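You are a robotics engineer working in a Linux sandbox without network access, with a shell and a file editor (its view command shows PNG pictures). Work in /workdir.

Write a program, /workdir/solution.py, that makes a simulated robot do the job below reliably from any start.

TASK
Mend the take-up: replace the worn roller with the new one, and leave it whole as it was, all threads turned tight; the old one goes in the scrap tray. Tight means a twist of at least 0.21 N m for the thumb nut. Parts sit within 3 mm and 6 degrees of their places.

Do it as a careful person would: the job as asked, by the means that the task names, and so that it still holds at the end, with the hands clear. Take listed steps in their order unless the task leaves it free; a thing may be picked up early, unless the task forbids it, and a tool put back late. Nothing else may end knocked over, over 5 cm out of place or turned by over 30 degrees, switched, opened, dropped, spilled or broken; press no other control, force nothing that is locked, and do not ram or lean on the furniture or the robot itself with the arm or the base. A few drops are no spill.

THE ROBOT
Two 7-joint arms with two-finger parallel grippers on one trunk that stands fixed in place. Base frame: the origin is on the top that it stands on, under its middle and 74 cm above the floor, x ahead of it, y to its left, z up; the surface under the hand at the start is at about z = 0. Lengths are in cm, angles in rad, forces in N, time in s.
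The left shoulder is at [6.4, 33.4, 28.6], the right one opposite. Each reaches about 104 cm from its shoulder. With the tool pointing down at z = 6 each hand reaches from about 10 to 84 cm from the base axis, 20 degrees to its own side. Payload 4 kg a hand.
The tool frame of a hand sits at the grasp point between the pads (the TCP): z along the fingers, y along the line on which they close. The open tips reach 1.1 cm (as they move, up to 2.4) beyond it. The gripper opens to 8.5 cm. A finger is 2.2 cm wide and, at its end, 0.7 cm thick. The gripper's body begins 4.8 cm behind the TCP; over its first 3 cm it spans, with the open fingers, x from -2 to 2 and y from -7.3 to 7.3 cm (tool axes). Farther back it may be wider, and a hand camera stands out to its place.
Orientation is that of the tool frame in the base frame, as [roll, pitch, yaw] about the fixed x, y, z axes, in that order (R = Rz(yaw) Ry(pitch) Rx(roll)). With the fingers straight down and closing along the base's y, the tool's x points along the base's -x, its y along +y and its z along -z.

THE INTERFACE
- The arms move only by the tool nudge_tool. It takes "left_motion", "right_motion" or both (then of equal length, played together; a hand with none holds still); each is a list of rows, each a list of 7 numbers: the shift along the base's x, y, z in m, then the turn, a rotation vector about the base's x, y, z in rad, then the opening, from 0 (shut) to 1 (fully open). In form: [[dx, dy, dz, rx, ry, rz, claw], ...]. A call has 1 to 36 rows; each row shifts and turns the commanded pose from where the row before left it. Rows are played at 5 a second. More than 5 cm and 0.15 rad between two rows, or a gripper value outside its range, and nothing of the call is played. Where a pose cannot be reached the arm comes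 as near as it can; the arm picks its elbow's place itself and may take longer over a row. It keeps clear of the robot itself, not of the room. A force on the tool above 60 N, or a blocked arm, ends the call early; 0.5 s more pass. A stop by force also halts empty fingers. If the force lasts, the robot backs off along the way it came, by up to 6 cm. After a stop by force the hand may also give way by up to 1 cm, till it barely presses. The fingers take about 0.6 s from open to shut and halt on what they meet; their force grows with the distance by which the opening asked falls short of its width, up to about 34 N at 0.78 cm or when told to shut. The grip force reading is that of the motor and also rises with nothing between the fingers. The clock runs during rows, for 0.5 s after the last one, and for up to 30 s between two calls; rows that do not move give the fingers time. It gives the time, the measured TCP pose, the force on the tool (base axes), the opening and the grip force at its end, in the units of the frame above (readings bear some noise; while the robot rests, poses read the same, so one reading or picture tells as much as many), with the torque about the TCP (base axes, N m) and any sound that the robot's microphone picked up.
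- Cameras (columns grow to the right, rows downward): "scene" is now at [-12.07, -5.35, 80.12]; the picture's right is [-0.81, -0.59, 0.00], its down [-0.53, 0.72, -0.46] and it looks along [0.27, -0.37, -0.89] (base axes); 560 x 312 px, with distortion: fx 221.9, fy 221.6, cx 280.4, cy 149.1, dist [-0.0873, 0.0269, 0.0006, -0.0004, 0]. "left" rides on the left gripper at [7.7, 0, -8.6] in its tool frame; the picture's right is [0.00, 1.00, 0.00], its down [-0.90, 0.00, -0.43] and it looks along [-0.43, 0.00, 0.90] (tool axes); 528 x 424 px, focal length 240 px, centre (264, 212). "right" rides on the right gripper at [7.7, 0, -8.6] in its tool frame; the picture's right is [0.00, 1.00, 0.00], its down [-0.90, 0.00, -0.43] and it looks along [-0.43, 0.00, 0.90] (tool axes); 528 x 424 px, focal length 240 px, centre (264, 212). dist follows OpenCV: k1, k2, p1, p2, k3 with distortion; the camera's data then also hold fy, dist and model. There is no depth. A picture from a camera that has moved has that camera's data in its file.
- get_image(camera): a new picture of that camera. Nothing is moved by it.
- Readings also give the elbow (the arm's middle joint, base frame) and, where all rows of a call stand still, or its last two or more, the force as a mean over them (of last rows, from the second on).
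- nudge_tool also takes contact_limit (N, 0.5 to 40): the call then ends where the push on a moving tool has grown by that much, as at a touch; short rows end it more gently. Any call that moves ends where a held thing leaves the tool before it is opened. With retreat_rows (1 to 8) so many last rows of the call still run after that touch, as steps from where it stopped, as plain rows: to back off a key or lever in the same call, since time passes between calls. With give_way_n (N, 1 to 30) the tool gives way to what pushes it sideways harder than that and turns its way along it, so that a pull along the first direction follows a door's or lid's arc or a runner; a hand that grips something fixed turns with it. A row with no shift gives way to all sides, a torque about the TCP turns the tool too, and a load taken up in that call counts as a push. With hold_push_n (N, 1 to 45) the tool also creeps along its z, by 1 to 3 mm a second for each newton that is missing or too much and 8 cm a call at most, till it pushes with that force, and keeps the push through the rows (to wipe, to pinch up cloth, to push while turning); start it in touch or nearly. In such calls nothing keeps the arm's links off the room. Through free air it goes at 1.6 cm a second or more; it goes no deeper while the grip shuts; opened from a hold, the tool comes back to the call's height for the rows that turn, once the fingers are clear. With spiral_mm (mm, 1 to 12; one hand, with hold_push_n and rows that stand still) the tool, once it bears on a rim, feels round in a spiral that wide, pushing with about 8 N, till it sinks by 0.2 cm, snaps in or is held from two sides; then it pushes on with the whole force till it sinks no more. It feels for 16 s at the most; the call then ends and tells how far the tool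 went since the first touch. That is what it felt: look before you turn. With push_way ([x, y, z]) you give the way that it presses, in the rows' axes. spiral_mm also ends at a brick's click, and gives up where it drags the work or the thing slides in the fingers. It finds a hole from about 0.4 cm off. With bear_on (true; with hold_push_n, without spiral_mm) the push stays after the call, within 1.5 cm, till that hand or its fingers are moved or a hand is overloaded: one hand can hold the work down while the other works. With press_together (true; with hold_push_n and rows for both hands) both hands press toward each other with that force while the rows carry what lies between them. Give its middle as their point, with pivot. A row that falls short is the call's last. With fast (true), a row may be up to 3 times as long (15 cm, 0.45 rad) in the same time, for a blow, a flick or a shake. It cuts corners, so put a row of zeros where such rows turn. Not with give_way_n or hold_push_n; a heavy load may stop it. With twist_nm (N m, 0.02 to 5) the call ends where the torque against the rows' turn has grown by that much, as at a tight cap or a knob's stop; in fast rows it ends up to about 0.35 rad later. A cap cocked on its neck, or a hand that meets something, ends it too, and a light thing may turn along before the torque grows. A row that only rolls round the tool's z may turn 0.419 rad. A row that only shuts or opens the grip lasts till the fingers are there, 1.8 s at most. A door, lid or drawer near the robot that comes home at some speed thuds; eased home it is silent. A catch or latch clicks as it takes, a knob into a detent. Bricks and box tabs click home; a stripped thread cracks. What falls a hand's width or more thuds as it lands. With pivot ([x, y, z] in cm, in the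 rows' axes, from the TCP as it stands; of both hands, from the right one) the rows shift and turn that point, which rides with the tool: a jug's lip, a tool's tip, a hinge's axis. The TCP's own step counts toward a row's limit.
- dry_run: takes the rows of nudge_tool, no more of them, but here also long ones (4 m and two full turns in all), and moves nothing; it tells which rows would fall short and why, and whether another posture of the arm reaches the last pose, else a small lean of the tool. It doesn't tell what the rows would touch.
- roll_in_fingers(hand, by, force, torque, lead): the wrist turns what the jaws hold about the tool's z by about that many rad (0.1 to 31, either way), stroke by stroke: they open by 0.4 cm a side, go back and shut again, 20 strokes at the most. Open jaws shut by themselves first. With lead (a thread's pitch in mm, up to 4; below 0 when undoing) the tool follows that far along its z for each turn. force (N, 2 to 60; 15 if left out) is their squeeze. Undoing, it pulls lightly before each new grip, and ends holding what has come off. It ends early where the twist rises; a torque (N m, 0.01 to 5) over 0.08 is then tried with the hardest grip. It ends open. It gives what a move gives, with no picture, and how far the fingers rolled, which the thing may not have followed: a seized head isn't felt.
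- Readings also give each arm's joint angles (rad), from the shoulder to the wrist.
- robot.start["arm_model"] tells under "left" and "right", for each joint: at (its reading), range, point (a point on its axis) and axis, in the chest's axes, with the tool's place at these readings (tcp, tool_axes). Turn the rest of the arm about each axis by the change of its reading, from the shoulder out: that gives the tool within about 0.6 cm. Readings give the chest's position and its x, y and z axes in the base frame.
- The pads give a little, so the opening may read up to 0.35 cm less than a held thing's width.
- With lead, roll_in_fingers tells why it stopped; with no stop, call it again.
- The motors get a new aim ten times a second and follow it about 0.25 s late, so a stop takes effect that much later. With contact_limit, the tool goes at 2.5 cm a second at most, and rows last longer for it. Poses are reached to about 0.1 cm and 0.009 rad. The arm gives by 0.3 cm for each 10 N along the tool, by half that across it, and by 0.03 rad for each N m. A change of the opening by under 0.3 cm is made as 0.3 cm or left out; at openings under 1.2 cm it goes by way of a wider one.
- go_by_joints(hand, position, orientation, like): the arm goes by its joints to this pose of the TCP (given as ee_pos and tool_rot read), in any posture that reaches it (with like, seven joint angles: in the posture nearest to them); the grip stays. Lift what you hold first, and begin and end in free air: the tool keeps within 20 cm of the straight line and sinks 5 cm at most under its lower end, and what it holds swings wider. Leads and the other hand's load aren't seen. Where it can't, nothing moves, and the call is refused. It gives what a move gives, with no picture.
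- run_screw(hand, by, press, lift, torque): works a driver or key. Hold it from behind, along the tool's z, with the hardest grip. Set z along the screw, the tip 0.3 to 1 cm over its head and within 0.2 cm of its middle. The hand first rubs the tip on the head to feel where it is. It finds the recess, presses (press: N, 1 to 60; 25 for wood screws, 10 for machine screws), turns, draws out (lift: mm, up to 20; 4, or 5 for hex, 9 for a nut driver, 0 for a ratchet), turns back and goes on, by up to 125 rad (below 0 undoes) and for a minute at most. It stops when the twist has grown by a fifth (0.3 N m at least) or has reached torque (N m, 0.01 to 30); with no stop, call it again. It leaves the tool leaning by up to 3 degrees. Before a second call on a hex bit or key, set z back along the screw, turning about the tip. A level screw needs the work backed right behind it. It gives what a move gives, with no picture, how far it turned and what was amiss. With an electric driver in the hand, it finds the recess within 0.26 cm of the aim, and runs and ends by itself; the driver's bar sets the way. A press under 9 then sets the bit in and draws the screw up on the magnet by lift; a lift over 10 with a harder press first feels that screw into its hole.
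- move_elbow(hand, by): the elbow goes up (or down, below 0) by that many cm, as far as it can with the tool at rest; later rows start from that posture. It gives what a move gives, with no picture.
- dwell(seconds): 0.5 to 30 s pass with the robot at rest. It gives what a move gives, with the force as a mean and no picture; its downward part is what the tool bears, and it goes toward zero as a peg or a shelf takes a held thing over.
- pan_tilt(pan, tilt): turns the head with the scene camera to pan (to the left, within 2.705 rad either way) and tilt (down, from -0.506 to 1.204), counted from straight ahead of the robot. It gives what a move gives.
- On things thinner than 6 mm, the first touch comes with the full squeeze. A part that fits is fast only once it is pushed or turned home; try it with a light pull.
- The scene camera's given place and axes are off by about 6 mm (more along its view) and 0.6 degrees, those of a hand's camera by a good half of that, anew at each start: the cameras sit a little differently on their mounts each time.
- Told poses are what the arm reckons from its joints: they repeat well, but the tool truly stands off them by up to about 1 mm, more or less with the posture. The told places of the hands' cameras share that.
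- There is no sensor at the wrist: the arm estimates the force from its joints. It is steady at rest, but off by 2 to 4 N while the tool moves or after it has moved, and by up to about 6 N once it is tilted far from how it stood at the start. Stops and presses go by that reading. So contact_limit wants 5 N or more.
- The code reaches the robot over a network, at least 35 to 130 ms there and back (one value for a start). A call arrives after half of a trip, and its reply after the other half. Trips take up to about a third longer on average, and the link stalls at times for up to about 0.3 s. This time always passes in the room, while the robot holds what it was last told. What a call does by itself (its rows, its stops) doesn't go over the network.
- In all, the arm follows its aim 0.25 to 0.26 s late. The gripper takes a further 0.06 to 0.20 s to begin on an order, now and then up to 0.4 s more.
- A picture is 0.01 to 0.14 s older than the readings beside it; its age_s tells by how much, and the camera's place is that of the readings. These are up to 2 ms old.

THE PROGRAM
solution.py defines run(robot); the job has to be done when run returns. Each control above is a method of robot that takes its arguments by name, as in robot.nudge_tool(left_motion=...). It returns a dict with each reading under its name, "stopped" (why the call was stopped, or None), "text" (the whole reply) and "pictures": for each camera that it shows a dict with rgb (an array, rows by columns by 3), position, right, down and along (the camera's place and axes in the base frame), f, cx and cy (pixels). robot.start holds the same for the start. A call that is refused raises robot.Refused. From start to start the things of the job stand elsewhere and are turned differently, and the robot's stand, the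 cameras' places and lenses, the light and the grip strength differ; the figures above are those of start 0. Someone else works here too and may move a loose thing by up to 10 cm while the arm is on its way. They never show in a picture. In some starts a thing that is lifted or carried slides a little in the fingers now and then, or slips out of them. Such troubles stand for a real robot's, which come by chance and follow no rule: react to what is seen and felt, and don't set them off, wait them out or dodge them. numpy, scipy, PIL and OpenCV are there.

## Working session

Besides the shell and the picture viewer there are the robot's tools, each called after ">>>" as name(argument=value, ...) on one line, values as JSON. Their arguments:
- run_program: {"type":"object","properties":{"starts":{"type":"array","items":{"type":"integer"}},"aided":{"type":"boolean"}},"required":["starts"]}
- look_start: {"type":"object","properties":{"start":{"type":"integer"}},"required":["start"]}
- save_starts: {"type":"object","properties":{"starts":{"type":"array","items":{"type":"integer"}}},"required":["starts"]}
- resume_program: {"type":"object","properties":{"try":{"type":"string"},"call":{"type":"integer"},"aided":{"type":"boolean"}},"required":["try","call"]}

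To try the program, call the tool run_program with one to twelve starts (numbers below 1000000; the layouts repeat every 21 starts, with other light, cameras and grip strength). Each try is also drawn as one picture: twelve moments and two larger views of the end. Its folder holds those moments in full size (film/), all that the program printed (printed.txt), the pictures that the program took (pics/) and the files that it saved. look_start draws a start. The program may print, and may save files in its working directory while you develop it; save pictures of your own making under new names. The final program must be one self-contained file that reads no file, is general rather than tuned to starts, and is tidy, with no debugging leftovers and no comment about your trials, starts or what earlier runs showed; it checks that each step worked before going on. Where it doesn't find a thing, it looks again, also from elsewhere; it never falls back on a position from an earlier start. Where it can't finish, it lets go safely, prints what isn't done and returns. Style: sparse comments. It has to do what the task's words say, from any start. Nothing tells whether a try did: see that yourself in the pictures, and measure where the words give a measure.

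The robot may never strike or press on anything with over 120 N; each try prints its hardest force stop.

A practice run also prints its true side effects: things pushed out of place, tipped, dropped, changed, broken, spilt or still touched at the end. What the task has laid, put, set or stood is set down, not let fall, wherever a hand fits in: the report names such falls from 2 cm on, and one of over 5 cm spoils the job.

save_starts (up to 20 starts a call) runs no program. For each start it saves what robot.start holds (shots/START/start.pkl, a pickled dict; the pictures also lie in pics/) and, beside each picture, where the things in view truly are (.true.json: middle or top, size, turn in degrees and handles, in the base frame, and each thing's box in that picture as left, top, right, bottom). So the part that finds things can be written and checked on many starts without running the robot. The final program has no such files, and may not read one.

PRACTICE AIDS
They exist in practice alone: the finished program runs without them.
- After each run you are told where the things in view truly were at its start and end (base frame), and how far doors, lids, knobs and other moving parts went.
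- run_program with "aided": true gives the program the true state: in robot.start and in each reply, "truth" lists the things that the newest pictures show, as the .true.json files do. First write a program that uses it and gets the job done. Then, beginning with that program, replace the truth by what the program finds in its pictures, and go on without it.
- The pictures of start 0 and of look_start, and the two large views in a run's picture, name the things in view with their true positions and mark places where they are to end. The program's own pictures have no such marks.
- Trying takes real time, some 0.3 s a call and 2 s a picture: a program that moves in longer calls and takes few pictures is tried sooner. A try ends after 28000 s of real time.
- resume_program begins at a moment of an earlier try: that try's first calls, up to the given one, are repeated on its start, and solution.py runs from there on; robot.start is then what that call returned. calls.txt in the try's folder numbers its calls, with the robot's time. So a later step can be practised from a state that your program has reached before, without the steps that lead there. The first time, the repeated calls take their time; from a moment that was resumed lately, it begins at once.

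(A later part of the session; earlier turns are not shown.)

View /tmp/m.png

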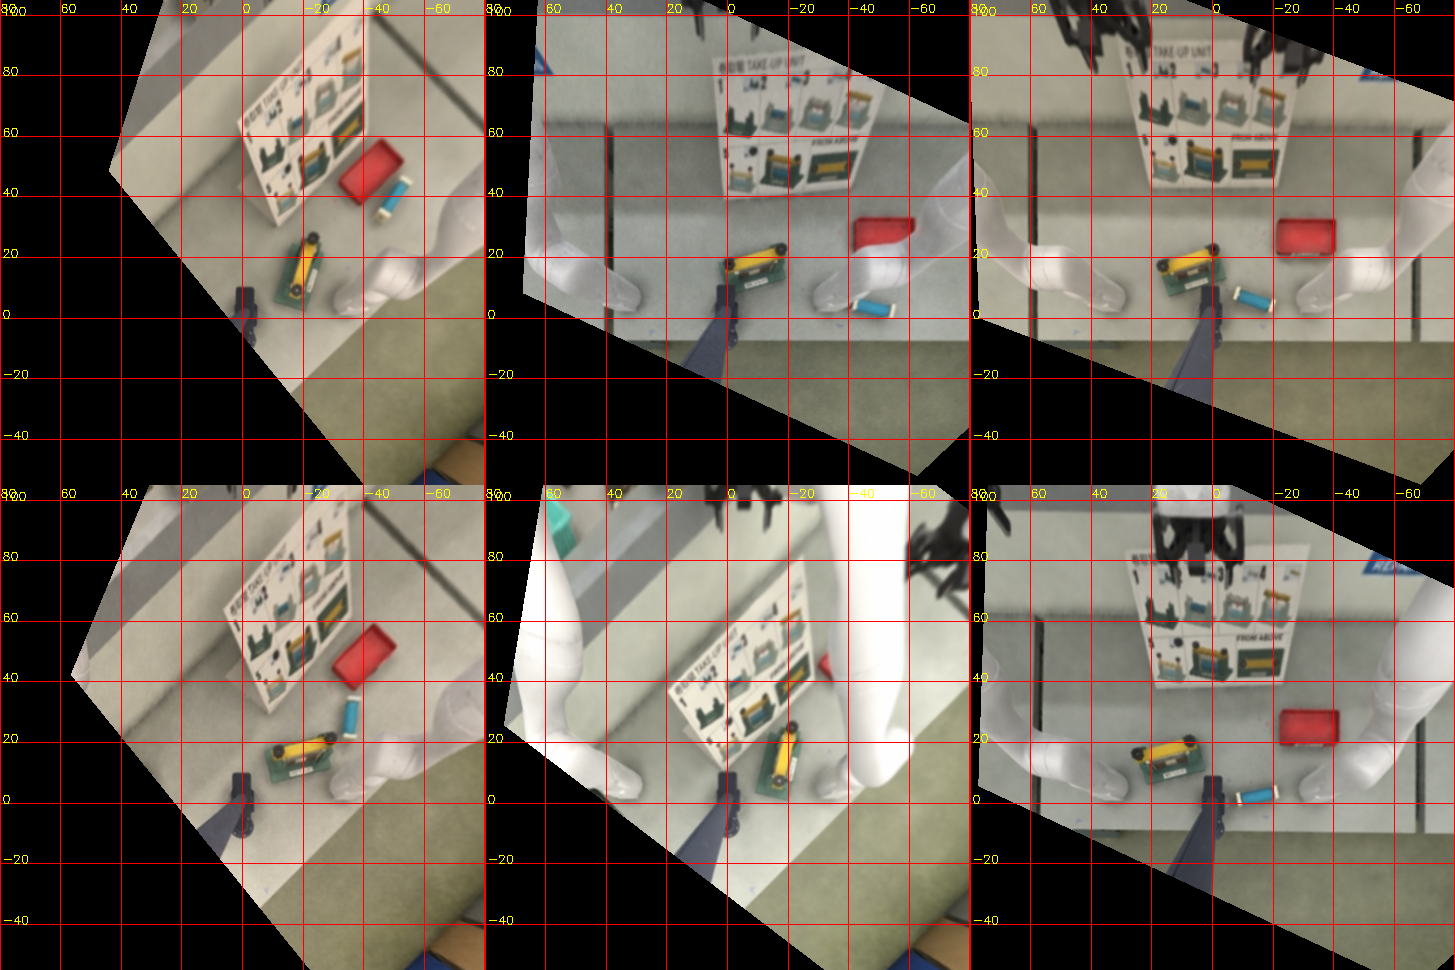

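```bash
cd /workdir; cat src/d_arm.py src/e_cell.py
```

```text
# ---------------------------------------------------------------- moving an arm

FULL_OPENING = 8.5


def to_state(T):
    """Place, turn about the vertical and lean: straight lines in these keep a load level."""
    R = T[:3, :3] @ DOWN
    x, y, z, w = Rotation.from_matrix(R).as_quat()
    yaw = wrap(2 * np.arctan2(z, w))
    return np.r_[T[:3, 3], yaw, rotvec(flat(0, 0, 0, -yaw)[:3, :3] @ R)[:2]]


def to_poses(states):
    T = np.tile(np.eye(4), (len(states), 1, 1))
    turn = Rotation.from_rotvec(states[:, 3:4] * UP)
    lean = Rotation.from_rotvec(np.c_[states[:, 4:], np.zeros(len(states))])
    T[:, :3, :3], T[:, :3, 3] = (turn * lean).as_matrix() @ DOWN, states[:, :3]
    return T


def between(a, b, step, turn):
    d = b - a
    angle = abs(d[3]) + np.linalg.norm(d[4:])
    count = int(np.ceil(max(np.linalg.norm(d[:3]) / step, angle / turn, 1e-6)))
    return a + d * np.linspace(0, 1, count + 1)[1:, None]


def apart(a, b):
    return np.linalg.norm((a - b) * (1, 1, 1, 7, 20, 20), axis=-1)


def arrives(states, goal):
    return len(states) > 0 and apart(states[-1], goal) < 1e-6


def search(start, ends, advance, rng):
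    """Grow random trees from the start and from the ends until they meet."""
    trees = [[start]], [[end] for end in ends]

    def grow(tree, target):
        branch = tree[apart(np.array([branch[-1] for branch in tree]), target).argmin()]
        states = advance(branch[-1], target)
        if len(states) > 1 or arrives(states, target):
            tree.append(branch + [states[-1 if arrives(states, target) else -2]])
            return tree[-1]
        return None

    for i in range(500):
        tree, other = trees[i % 2], trees[1 - i % 2]
        target = tree[rng.integers(len(tree))][-1] + rng.normal(0, (9, 9, 7, 1.0, 0.12, 0.12))
        target[2], target[4:] = min(target[2] + 4, 48), target[4:] * rng.uniform(0.3, 1)
        first = grow(tree, target)
        second = first and grow(other, first[-1])
        if second and arrives(second, first[-1]):
            return (first + second[-2::-1])[::1 - 2 * (i % 2)]
    return None


def shortened(path, advance):
    short, i = [path[0]], 0
    while i < len(path) - 1:
        i = next((k for k in range(len(path) - 1, i + 1, -1) if arrives(advance(path[i], path[k]), path[k])), i + 1)
        short.append(path[i])
    return short


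class Arm:
    def __init__(self, cell, side):
        self.cell, self.side = cell, side
        model = cell.robot.start["arm_model"][side]
        joints = np.array(model["point"])
        self.shoulder = np.array([*joints[0, :2], joints[1, 2]]) + cell.reading["chest position"]
        self.upper, self.fore, self.wrist = np.linalg.norm(
            np.diff([joints[1], joints[3], joints[5], model["tcp"]], axis=0), axis=1)
        self.sense = round(model["axis"][0][2])
        self.column = Shape([rod(2, (0, self.shoulder[2] + 4), 6.4, at=self.shoulder * (1, 1, 0), drawn=False)])
        self.claw = float(np.clip(self.width / FULL_OPENING, 0, 1))
        self.load, self.failed = None, []
        self.camera_fix = np.eye(4)
        self.rest = self.tool

    def read(self, name):
        return np.array(self.cell.reading[f"{self.side}_{name}"], float)

    @property
    def tool(self):
        return pose(self.read("ee_pos"), Rotation.from_euler("xyz", self.read("tool_rot")).as_rotvec())

    where = tool

    @property
    def width(self):
        return float(self.read("gripper_width"))

    def body(self, at_rest=False):
        T = self.rest if at_rest else self.tool
        elbow = self.posture(T[None])[0][0] if at_rest else self.read("elbow")
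        wrist = carry(T, -self.wrist * UP)
        return Shape([limb(self.shoulder, elbow, 5.8), limb(elbow, wrist, 5.5),
                      limb(wrist, carry(T, -11 * UP), 5.0), limb(*carry(T, corners((0,), (-3.5, 3.5), (-3,))), 4.5),
                      limb(*carry(T, corners((3, 7.6), (0,), (-9.8,))), 2.0)])

    # ---- what the arm can do, reckoned for its elbow-up posture

    def posture(self, T):
        """Elbow, wrist and the slack (about cm) to the nearest joint limit, for each pose."""
        x, z = T[:, :3, 0], T[:, :3, 2]
        wrist = T[:, :3, 3] - self.wrist * z
        span = np.linalg.norm(wrist - self.shoulder, axis=1)
        along = unit(wrist - self.shoulder)
        side = unit(np.cross(UP, along))
        foot = np.clip((span ** 2 + self.upper ** 2 - self.fore ** 2) / (2 * span), -self.upper, self.upper)
        elbow = (self.shoulder + along * foot[:, None]
                 + np.cross(along, side) * np.sqrt(self.upper ** 2 - foot ** 2)[:, None])
        fore = unit(wrist - elbow)
        hinge = unit(np.cross(fore, z))
        bend = np.arccos(np.clip((fore * z).sum(1), -1, 1))
        roll = np.arctan2((x * hinge).sum(1), (x * np.cross(z, hinge)).sum(1))
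        swing = np.arctan2(along[:, 1], along[:, 0]) * np.sign(self.shoulder[1])
        slack = np.min([span - 25.2, self.upper + self.fore - 1.2 - span, 20 * (1.95 - bend), 20 * (bend - 0.2),
                        20 * (2.9 - np.abs(roll)), 20 * (2.9 - swing), 40 * (swing + 1.95),
                        20 * (hinge * side).sum(1), np.linalg.norm((wrist - self.shoulder)[:, :2], axis=1) - 15], 0)
        return elbow, wrist, slack

    def clearance(self, T, obstacles, width, load=None, table=True):
        """The least distance (up to 5) from hand, forearm and load to anything, for each pose."""
        balls = hand_balls(width)
        if load is not None:
            balls = np.vstack([balls, np.c_[load, np.zeros(len(load))]])
        points = carry(T, balls[:, :3])
        elbow, wrist, _ = self.posture(T)
        forearm = wrist[:, None] + (elbow - wrist)[:, None] * np.linspace(0.2, 1, 5)[:, None]
        points, radii = np.concatenate([points, forearm], 1), np.r_[balls[:, 3], [5.0] * 5]
        least = np.minimum((points[..., 2] - radii).min(1), 5) if table else np.full(len(T), 5.0)
        for shape, place in obstacles:
            least = np.minimum(least, (shape.distance(carry(inv(place), points), radii + 5) - radii).min(1))
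        return least

    def own_load(self):
        return None if self.load is None else carry(self.load.T, self.load.bulk)

    # ---- playing rows

    def rows(self, poses, claw=None):
        """Rows through these poses from the first on, without piling up rounding errors."""
        poses = np.array(poses)
        shifts = np.diff((poses[:, :3, 3] - poses[0, :3, 3]).round(2), axis=0) / 100
        turns = rotvec(poses[1:, :3, :3] @ poses[:-1, :3, :3].transpose(0, 2, 1))
        return np.c_[shifts, turns, np.full(len(shifts), self.claw if claw is None else claw)].tolist()

    def still(self, count=1):
        return [[0.0] * 6 + [self.claw]] * count

    def closing(self, width):
        return [[0.0] * 6 + [float(np.clip(width / FULL_OPENING, 0, 1))]]

    def turning(self, angle, rise=0.0, claw=0.0):
        count = int(abs(angle) / 0.4) + 1
        heights = np.diff(np.linspace(0, rise, count + 1).round(2)) / 100
        return [[0, 0, z, 0, 0, angle / count, claw] for z in heights]

    def play(self, rows, **options):
        """True if all rows were played."""
        for i in range(0, len(rows), 36):
            reply = self.cell.call("nudge_tool", **{f"{self.side}_motion": rows[i:i + 36]}, **options)
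            self.claw = rows[i:i + 36][-1][6]
            if self.load and (self.width < self.load.width - 1 or "left the tool" in (reply["stopped"] or "")):
                raise Setback(f"the {self.let_go().name} slipped out of the fingers")
            if reply["stopped"] or "out of reach" in reply["text"]:
                return False
        return True

    def let_go(self):
        part, self.load = self.load, None
        part.put(part.where)
        return part

    def set_opening(self, width):
        self.play(self.closing(width))

    def line(self, goal, step=2.0, start=None):
        a, b = to_state(self.tool if start is None else start), to_state(goal)
        b[3] = a[3] + wrap(b[3] - a[3])
        return self.rows(to_poses(np.vstack([a, between(a, b, step, 0.12)])))

    def slide(self, goal, step=2.0, **options):
        return self.play(self.line(goal, step), **options)

    def settle(self, goal, within=0.04, arm=2.0):
        """Work the tool onto a pose; `arm` is how far from the TCP the error counts."""
        for _ in range(6):
            T = self.tool
            off = np.linalg.norm((goal[:3, 3] - T[:3, 3]) * (1, 1, 0.3))
            if off < within and arm * np.linalg.norm(rotvec(inv(T) @ goal)) < within:
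                return
            self.play(self.line(goal, 1.0) + self.still())

    # ---- routes

    def routes(self, goal):
        """Clear routes to a pose as lists of states: over the top if that will do, else found by search."""
        a, b = to_state(self.tool), to_state(goal)
        obstacles, load = self.cell.obstacles(self), self.own_load()
        width = max(self.width, self.claw * FULL_OPENING)

        def measure(states):
            T = to_poses(states)
            return np.stack([self.clearance(T, obstacles, width, load), self.posture(T)[2]])

        def advance(p, q):
            """The states from p toward q as far as they keep the margin, which narrows at the ends."""
            states = between(p, q, 1.5, 0.1)
            away = np.linalg.norm(states[:, None, :3] - np.stack([a, b])[:, :3], axis=2)
            narrowed = at_ends - 0.2 + np.where(at_ends < 0, 0.3, 0.1) * away
            allowed = np.minimum([[margin], [0.0]], narrowed.min(2))
            return states[np.cumprod((measure(states) >= allowed).all(0)) > 0]

        at_ends = measure(np.stack([a, b]))[:, None]
        if at_ends[..., 1].min() < -0.4:
            return
        ends = [b + 2 * np.pi * turns * np.eye(6)[3] for turns in (-1, 0, 1)]
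        ends = sorted((end for end in ends if abs(end[3] - a[3]) < 2.6 * np.pi), key=lambda end: apart(a, end))
        for margin in (2.0, 1.0, 0.4):
            for rise, end in itertools.product((0, 4, 8, 14, 22), ends):
                z = max(a[2], b[2]) + rise
                path = [a, np.r_[a[:2], z, a[3:]], np.r_[end[:2], z, end[3:]], end]
                if z < 50 and all(arrives(advance(p, q), q) for p, q in zip(path, path[1:])):
                    yield shortened(path, advance)
                    break
            for _ in range(2):
                path = search(a, ends, advance, self.cell.rng)
                if path is None:
                    break
                yield shortened(path, advance)

    def reaches(self, states):
        """Ask the robot whether the arm can go through these states."""
        fine = [states[:1]] + [between(p, q, 15, 0.7) for p, q in zip(states, states[1:])]
        rows = self.rows(to_poses(np.vstack(fine)))
        try:
            return "every row is in reach" in self.cell.robot.dry_run(**{f"{self.side}_motion": rows})["text"]
        except self.cell.robot.Refused:
            return False

    def travel(self, goal, then=()):
        for path in itertools.islice(self.routes(goal), 6):
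            check = np.array([path[-1], *map(to_state, then)])
            check[:, 3] = np.unwrap(check[:, 3])
            if not self.reaches([*path[:-1], *check]):
                continue
            states = [path[0]]
            for p, q in zip(path, path[1:]):
                leg = between(p, q, 3.0 if self.load else 4.0, 0.14)
                before = leg[-2] if len(leg) > 1 else p
                states += [*leg[:-1], 0.3 * before + 0.7 * q, q, q]
            if not self.play(self.rows(to_poses(np.array(states)))) and gap(self.tool, goal) > 1:
                raise Setback(f"the {self.side} arm was stopped on its way")
            return True
        return False

    def untwist(self):
        """If the shoulder has wound itself up, swing it back, high up and close in; True if that was done."""
        x, y, _ = carry(self.tool, -self.wrist * UP) - self.shoulder
        if abs(self.sense * self.read("joint angles")[0] - np.arctan2(y, x)) < 1.3:
            return False
        for bearing in np.arctan2(y, x) + np.array([0, -0.4, 0.4, -0.8, 0.8]):
            spot = flat(*self.shoulder[:2], 0, bearing) @ tool_pose((33, 0, 40), 0)
            if self.travel(spot):
                with contextlib.suppress(self.cell.robot.Refused):
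                    self.cell.call("go_by_joints", hand=self.side, position=self.read("ee_pos").tolist(),
                                   orientation=self.read("tool_rot").tolist(),
                                   like=[self.sense * float(bearing), 0, 0, 1.6, 0, 1.5, 0])
                    return True
        return False

    def go(self, goal, then=()):
        """Go to a pose round all obstacles; False unless it and those in `then` are in reach."""
        if self.travel(goal, then) or (self.untwist() and self.travel(goal, then)):
            return True
        self.failed.append(then[0] if len(then) else goal)
        return False

    def retire(self):
        """Go to the rest pose and put the elbow up; False if there is no way there."""
        self.untwist()
        if gap(self.tool, self.rest) > 3 and not self.go(self.rest):
            return False
        if np.linalg.norm(self.read("elbow") - self.posture(self.tool[None])[0]) > 4:
            with contextlib.suppress(self.cell.robot.Refused):
                self.cell.call("move_elbow", hand=self.side, by=20)
        return True


# ---------------------------------------------------------------- knowing where things are

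# How far a pose may be from where it is expected: shifts, then turns.
ON_BENCH = np.array([0.6, 0.6, 0.1, 0.004, 0.004, 0.06])
IN_FRAME = np.array([0.15, 0.15, 0.3, 0.03, 0.03, 0.03])
IN_TRAY = np.array([0.6, 0.6, 0.3, 0.02, 0.02, 0.06])
IN_HAND = np.array([0.35, 0.1, 0.3, 0.03, 0.08, 0.02])
CAMERA = np.array([7.7, 0, -8.6])  # in the tool frame
CAMERA_MOUNT = np.array([0.35, 0.35, 0.5, 0.008, 0.008, 0.008])
LIKELY, FAIR, GOOD, SURE = 0.5, 0.62, 0.72, 0.8
AHEAD = np.array([22.0, 0.0, 0.0])
GROUND = np.insert(np.dstack(np.meshgrid(*[np.arange(-80.0, 81)] * 2)), 2, 0, axis=2)


def look_up(chart, points):
    """What a chart of the ground holds at these points."""
    column, row = np.moveaxis(np.clip(np.rint(points - GROUND[0, 0]).astype(int), 0, len(GROUND) - 1), -1, 0)[:2]
    return chart[row, column]


def best(*finds):
    return max(finds, key=lambda find: find[0])


class Cell:
    """The robot, the things round it, and the looking that keeps track of them."""

    def __init__(self, robot):
        self.robot, self.reading = robot, robot.start
        self.arms = [Arm(self, "left"), Arm(self, "right")]
        self.fixtures = [(shape, np.eye(4)) for shape in [mast_shape()] + [arm.column for arm in self.arms]]
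        self.wall = []
        self.frame, self.tray = Thing("take-up", frame_shape()), Thing("scrap tray", tray_shape())
        self.leaflet = Thing("leaflet", leaflet_shape(), period=2 * np.pi)
< truncated lines 332-402 >
... arm by sending the other one to its rest."""
        other = self.other(arm)
        if not (other.retire() or (arm.retire() and other.retire())):
            raise Setback(f"the {other.side} arm cannot get out of the way")

    def look_at(self, point, distance):
        """A picture of a point from whichever hand can get a view of it, from farther off if need be."""
        arms = sorted(self.arms, key=lambda a: gap(a.tool, pose(point)) + 30 * (gap(a.tool, a.rest) < 3))
        for farther, arm in itertools.product((0, 6, 14), arms):
            views = self.views(arm, point, distance + farther)
            views.sort(key=lambda T: abs(np.linalg.norm(rotvec(inv(arm.tool) @ T)) - 0.9) + self.rng.uniform(0, 1))
            if views:
                self.take_turn(arm)
                if any(arm.go(view) for view in views[:4]):
                    return self.shoot(arm)
        return None

    def map_bench(self, shots):
        for shot in shots:
            uv, depth = shot.project(GROUND)
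            seen = shot.shows(uv, depth, cv2.erode(shot.depths(self.placed()), np.ones((3, 3))))
            self.bench_votes += np.minimum(sample(shot.signs["bench"], uv), 0.6) * seen

    def bench_margins(self):
        """How far each place is from the end of what was seen as bench or lies between things on it."""
        feet = np.vstack([carry(T, shape.corners) for shape, T in self.fixtures + self.placed()])
        sides = ConvexHull(feet[feet[:, 2] < 1, :2]).equations
        between_things = (GROUND[..., :2] @ sides[:, :2].T + sides[:, 2]).max(-1) < 1
        bench = np.uint8(between_things | (cv2.medianBlur(self.bench_votes, 5) > 0.2))
        pieces = cv2.connectedComponents(cv2.morphologyEx(bench, cv2.MORPH_OPEN, np.ones((7, 7))))[1]
        return cv2.distanceTransform(np.uint8(pieces == np.median(pieces[between_things])), cv2.DIST_L2, 5)

    # ---- finding things

    def fit(self, thing, guess, shot, screens, spread, axes=np.eye(4), tries=5):
        """The likeness and pose of the best fit from a guess and from poses round it."""
        found, middle = (0.0, guess), pose(guess[:3, 3], rotvec(axes))
        for i in range(tries):
            off = self.rng.normal(0, spread) * (i > 0)
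            for start in middle @ pose(off[:3], off[3:]) @ inv(middle) @ guess @ thing.spins:
                T = refine(thing.shape, start, [shot], screens, spread, axes=axes)[0]
                found = best(found, (shot.likeness(thing.shape, T, screens), T))
            if found[0] > SURE:
                break
        return found

    def possible(self, thing, T):
        """True if a thing at this pose rests on something and is not inside anything."""
        gaps, core = (heights(carry(T, size * thing.shape.sparse[:, :3]), self.screens(thing)) for size in (1, 0.4))
        alone = all(gap(T, nut.where) > 3 for nut in self.nuts if thing in self.nuts and nut is not thing)
        return alone and gaps.min() < 0.9 and (gaps < -0.5).mean() < 0.06 and (core < 0).mean() < 0.3

    def fit_loose(self, thing, guess, shot, askew, tries=5):
        """The likeness and pose of a thing that nothing holds, lying flat or askew."""
        model, screens = self.model(thing), self.screens(thing)
        if askew:
            spread = np.r_[0.5, 0.5, 0.5, 0.3 * thing.looseness]
            likeness, T = self.fit(model, guess, shot, screens, spread, guess, tries)
        else:
            likeness, T = self.fit(model, thing.resting(guess), shot, screens, ON_BENCH, tries=tries)
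        T = thing.upright(T) if askew else thing.resting(T)
        return (likeness - 0.07 * askew) * (thing not in self.parts or self.possible(thing, T)), T

    def match(self, thing, shot):
        """The likeness and pose of a thing near where it is thought to be."""
        if thing.holder is self.frame:
            return self.at_home(thing, shot)
        if thing.holder is None:
            found = self.fit_loose(thing, thing.T, shot, False)
            if thing in self.parts and (thing.askew or found[0] < SURE):
                return best(found, self.fit_loose(thing, thing.T, shot, True))
            return found
        fit = functools.partial(self.fit, thing, thing.where, shot, self.placed(thing), axes=thing.holder.where)
        found = fit(IN_TRAY if thing.holder is self.tray else IN_HAND)
        if found[0] < SURE:
            likeness, T = fit(np.r_[0.15 * thing.size, 3 * IN_HAND[1:]], tries=16)
            return best(found, (likeness - 0.05, T))
        return found

    def at_home(self, part, shot):
        """The likeness and pose of a part in its place in the take-up."""
        home = part.where if part.holder is self.frame else self.frame.T @ part.slot
        likeness, T = self.fit(part, home, shot, self.placed(part), IN_FRAME, self.frame.T)
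        return likeness * (gap(T, home) < 0.6 and T[2, 2] > np.cos(0.1)), T

    def track(self, thing, shot, least=LIKELY):
        """Bring a thing's pose up to date; False if the picture does not show it near there."""
        likeness, T = self.match(thing, shot)
        if thing in self.nuts:  # its turn about its own axis is of no account
            T = pose(T[:3, 3], onto(thing.where[:3, 2], T[:3, 2])) @ pose(turn=rotvec(thing.where))
        if likeness > least and thing.holder is not self.frame:
            thing.put(T, thing.holder)
        return likeness > least

    def still_there(self, thing, shot):
        before = thing.where
        return self.track(thing, shot) and gap(before, thing.where) < 1.5

    def adopt(self, thing, T):
        if thing.known and thing.period == np.pi and T[:3, 0] @ thing.where[:3, 0] < 0:
            T = T @ flat(0, 0, 0, np.pi)
        thing.put(T)
        if thing in self.parts and self.tray.known:
            if (np.abs(carry(inv(self.tray.T) @ T, thing.bulk)) < self.tray.shape.high + (0, 0, 2.5)).all():
                thing.put(T, self.tray)

    def spot(self, thing, shots, around, radius):
        """Search pictures for a thing that stands on the bench."""
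        model, finds = self.model(thing), [(0, None)]
        for shot in shots:
            for score, guess in shot.candidates(model, self.screens(thing), around, radius):
                likeness, T = self.fit_loose(thing, guess, shot, False, 3)
                finds.append((likeness * (likeness > LIKELY) * (0.5 + 0.5 * score), T))
                if likeness > SURE:
                    break
        score, T = best(*finds)
        if score > 0:
            self.adopt(thing, T)
        return score > 0

    def sweep(self, thing, shots, hands=True):
        """New pictures, with their aims, of wherever a thing could be hidden from these and from each other."""
        focus = next((t.where[:3, 3] for t in (thing, self.frame) if t.known), AHEAD)
        unseen = GROUND[::4, ::4].reshape(-1, 3) + 2 * UP
        unseen = unseen[np.linalg.norm(unseen - AHEAD, axis=1) < 62]
        unseen = unseen[distances(unseen, self.fixtures + self.wall + self.screens(thing)) > 1]
        for attempt in range(30):
            for shot in shots:
                uv, depth = shot.project(unseen)
                nearest = cv2.erode(shot.depths(self.screens(thing)), np.ones((5, 5)))
                unseen = unseen[~(shot.shows(uv, depth, nearest) & (thing.size * shot.f > 18 * depth))]
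            if attempt == 2:
                yield from ((self.glance(point), point) for point in np.insert(ring(35, 4), 2, 0, axis=1))
            if not len(unseen):
                return
            near = np.linalg.norm(unseen[:, None] - unseen, axis=2) < 10
            point = unseen[(np.log(near.sum(1)) - np.linalg.norm(unseen - focus, axis=1) / 6).argmax()]
            unseen = unseen[np.linalg.norm(unseen - point, axis=1) > 5]
            shot = self.look_at(point, 18 + thing.size) if hands else self.glance(point)
            shots = [shot] if shot else []
            yield from ((shot, point) for shot in shots)

    def find(self, thing, shots, hands=True):
        """Search these pictures for a thing that stands on the bench, then look round for it."""
        area = (thing.where[:3, 3], 30) if thing.known else (AHEAD, 62)
        if not self.spot(thing, shots, *area):
            if not any(self.spot(thing, [shot], *area) for shot, _ in self.sweep(thing, shots, hands)):
                raise Trouble(f"the {thing.name} is nowhere to be seen")

    def traces(self, part, shot, around, radius):
        """Likenesses and poses at which a picture may show a lost part, the best first."""
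        screens = self.screens(part)
        finds = [best((0.6 * score, guess), self.fit_loose(part, guess, shot, False, 3))
                 for score, guess in shot.candidates(part, screens, around, radius)]
        if gap(shot.camera, pose(around)) < 55:
            finds += [best(*[self.fit_loose(part, part.upright(guess), shot, askew, 1) for askew in (False, True)])
                      for guess in shot.askew_candidates(part, screens, around, radius, self.rng)]
        self.map_bench([shot])
        bench = cv2.dilate(self.bench_margins(), np.ones((int(part.size) + 5,) * 2))
        finds = [(likeness - 0.15 * (look_up(bench, T[:3, 3]) == 0), T) for likeness, T in finds
                 if np.linalg.norm((T[:3, 3] - around)[:2]) < radius]
        return sorted(finds, key=lambda find: -find[0])

    def confirm(self, part, likeness, T):
        """Take closer looks at a trace of a part; True if two pictures show it lying the same way."""
        for _ in range(4):
            shot, before, last = self.look_at(T[:3, 3], 10 + part.size), likeness, T
            likeness, T = best((0, None), *self.traces(part, shot, T[:3, 3], 6) if shot else [])
            if likeness < LIKELY:
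                break
            if min(likeness, before) > FAIR and likeness + before > 2 * GOOD:
                if gap(T, last) < 2 and ((T @ part.rolls)[:, :3, 2] @ last[:3, 2]).max() > 0.85:
                    self.adopt(part, T)
                    return True
        return False

    def back_home(self, part, shot):
        """True if a close look shows a lost part in its place in the take-up."""
        likeness = self.at_home(part, shot)[0]
        if likeness > LIKELY and gap(shot.camera, self.frame.T) > 40:
            shot = self.look_at(carry(self.frame.T, part.seat[:3, 3]), 16)
            likeness = self.at_home(part, shot)[0] if shot else 0
        if likeness > GOOD and part.holder is not self.frame:
            part.T, part.holder = part.slot, self.frame
        return likeness > LIKELY and part.holder is self.frame

    def hunt(self, part, first):
        """Find a part that has slipped or been moved, wherever and however it lies."""
        tried = []
        for shot, point in itertools.chain([(first, part.where[:3, 3])], self.sweep(part, [first])):
            if self.back_home(part, shot):
                return
            for likeness, T in self.traces(part, shot, point, max(30, 0.6 * gap(shot.camera, pose(point)))):
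                if likeness > 0.33 + 0.25 * sum(gap(T, other) < 4 for other in tried):
                    tried.append(T)
                    if self.confirm(part, likeness, T):
                        return
                    if len(tried) % 3 == 0:
                        break
        raise Trouble(f"the {part.name} is nowhere to be seen")

    def calibrate(self, arm, thing):
        """Learn how a hand's camera sits on its mount from views round a thing; True if they agree."""
        shape, shots, yaws, places = self.model(thing).shape, [], [], []
        self.take_turn(arm)
        for _ in range(4):
            views = self.views(arm, carry(thing.T, (shape.low + shape.high) / 2), 15)
            views = [T for T in views if all(abs(wrap(heading(T) - yaw)) > 1.1 for yaw in yaws)]
            views.sort(key=lambda T: 9 * (1 + T[2, 2]) + 0.2 * abs(wrap(heading(T) - heading(arm.tool))))
            if not any(arm.go(view) for view in views[:4]):
                break
            shots.append(self.shoot(arm))
            if not self.spot(thing, shots[-1:], thing.T[:3, 3], 4):
                self.find(thing, shots[-1:])
                return False
            yaws.append(heading(arm.tool))
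            places.append(thing.T[:3, 3])
        if len(shots) < 2:
            return False
        screens, guess = self.screens(thing), pose(np.mean(places, 0), rotvec(thing.T))
        T, fix = refine(shape, guess, shots, screens, (1, 1, 0.03, 0.001, 0.001, 0.1),
                        (12, 9, 9, 6, 6, 4, 3, 2, 2), camera_spread=CAMERA_MOUNT)
        for shot in shots:
            shot.camera = shot.camera @ fix
        if min(shot.likeness(shape, T, screens) for shot in shots) < FAIR:
            return False
        thing.T, arm.camera_fix = T, arm.camera_fix @ fix
        for other in (self.leaflet, self.new):
            self.track(other, max(shots, key=lambda s: len(s.edges(other.shape, other.T, self.screens(other))[0])))
        self.map_bench(shots)
        return True

    def survey(self):
        pictures = self.robot.start["pictures"]
        shots = [self.develop(pictures["scene"], None)] + [self.develop(pictures[a.side], a) for a in self.arms]
        self.find(self.leaflet, shots, hands=False)
        self.wall = self.wall_behind(self.leaflet)
        self.find(self.frame, shots, hands=False)
        for arm in self.arms:
            arm.rest = self.resting_pose(arm)
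        self.find(self.tray, shots)
        self.find(self.new, shots)
        if abs(wrap(heading(self.new.T) - heading(self.frame.T))) > np.pi / 2:
            self.new.T = self.new.T @ flat(0, 0, 0, np.pi)
        self.map_bench(shots)

    def wall_behind(self, leaflet):
        """Nothing is known to be free behind the leaflet, but for the room the hands start in."""
        balls = hand_balls(FULL_OPENING)
        hands = max((carry(inv(leaflet.T) @ a.tool, balls[:, :3])[:, 1] + balls[:, 3]).max() for a in self.arms)
        back, top = leaflet.shape.high[1:]
        return [(Shape([box((-150, 150), (back - 2, 60), (0, top - 2), drawn=False),
                        box((-150, 150), (max(back, hands + 1), 60), (0, 150), drawn=False)]), leaflet.T)]

    def resting_pose(self, arm):
        """A pose high up near the arm's start, well clear of the take-up and of the other arm."""
        start = arm.tool
        steps = np.arange(-24, 25, 4)
        T = np.array([tool_pose((x, y, 38), yaw) for x in start[0, 3] + steps for y in start[1, 3] + steps
                      for yaw in np.arange(0, 2 * np.pi, np.pi / 6)])
        room = np.minimum(arm.posture(T)[2], arm.clearance(T, self.obstacles(arm), FULL_OPENING))
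        away = np.linalg.norm(T[:, :2, 3] - self.frame.T[:2, 3], axis=1)
        way = np.linalg.norm(T[:, :3, 3] - start[:3, 3], axis=1)
        outward = (T[:, :2, 0] * unit(T[:, :2, 3] - arm.shoulder[:2])).sum(1)
        return T[(5 * np.minimum(room, 4) + 0.2 * np.minimum(away, 60) - 0.1 * way + outward).argmax()]
```

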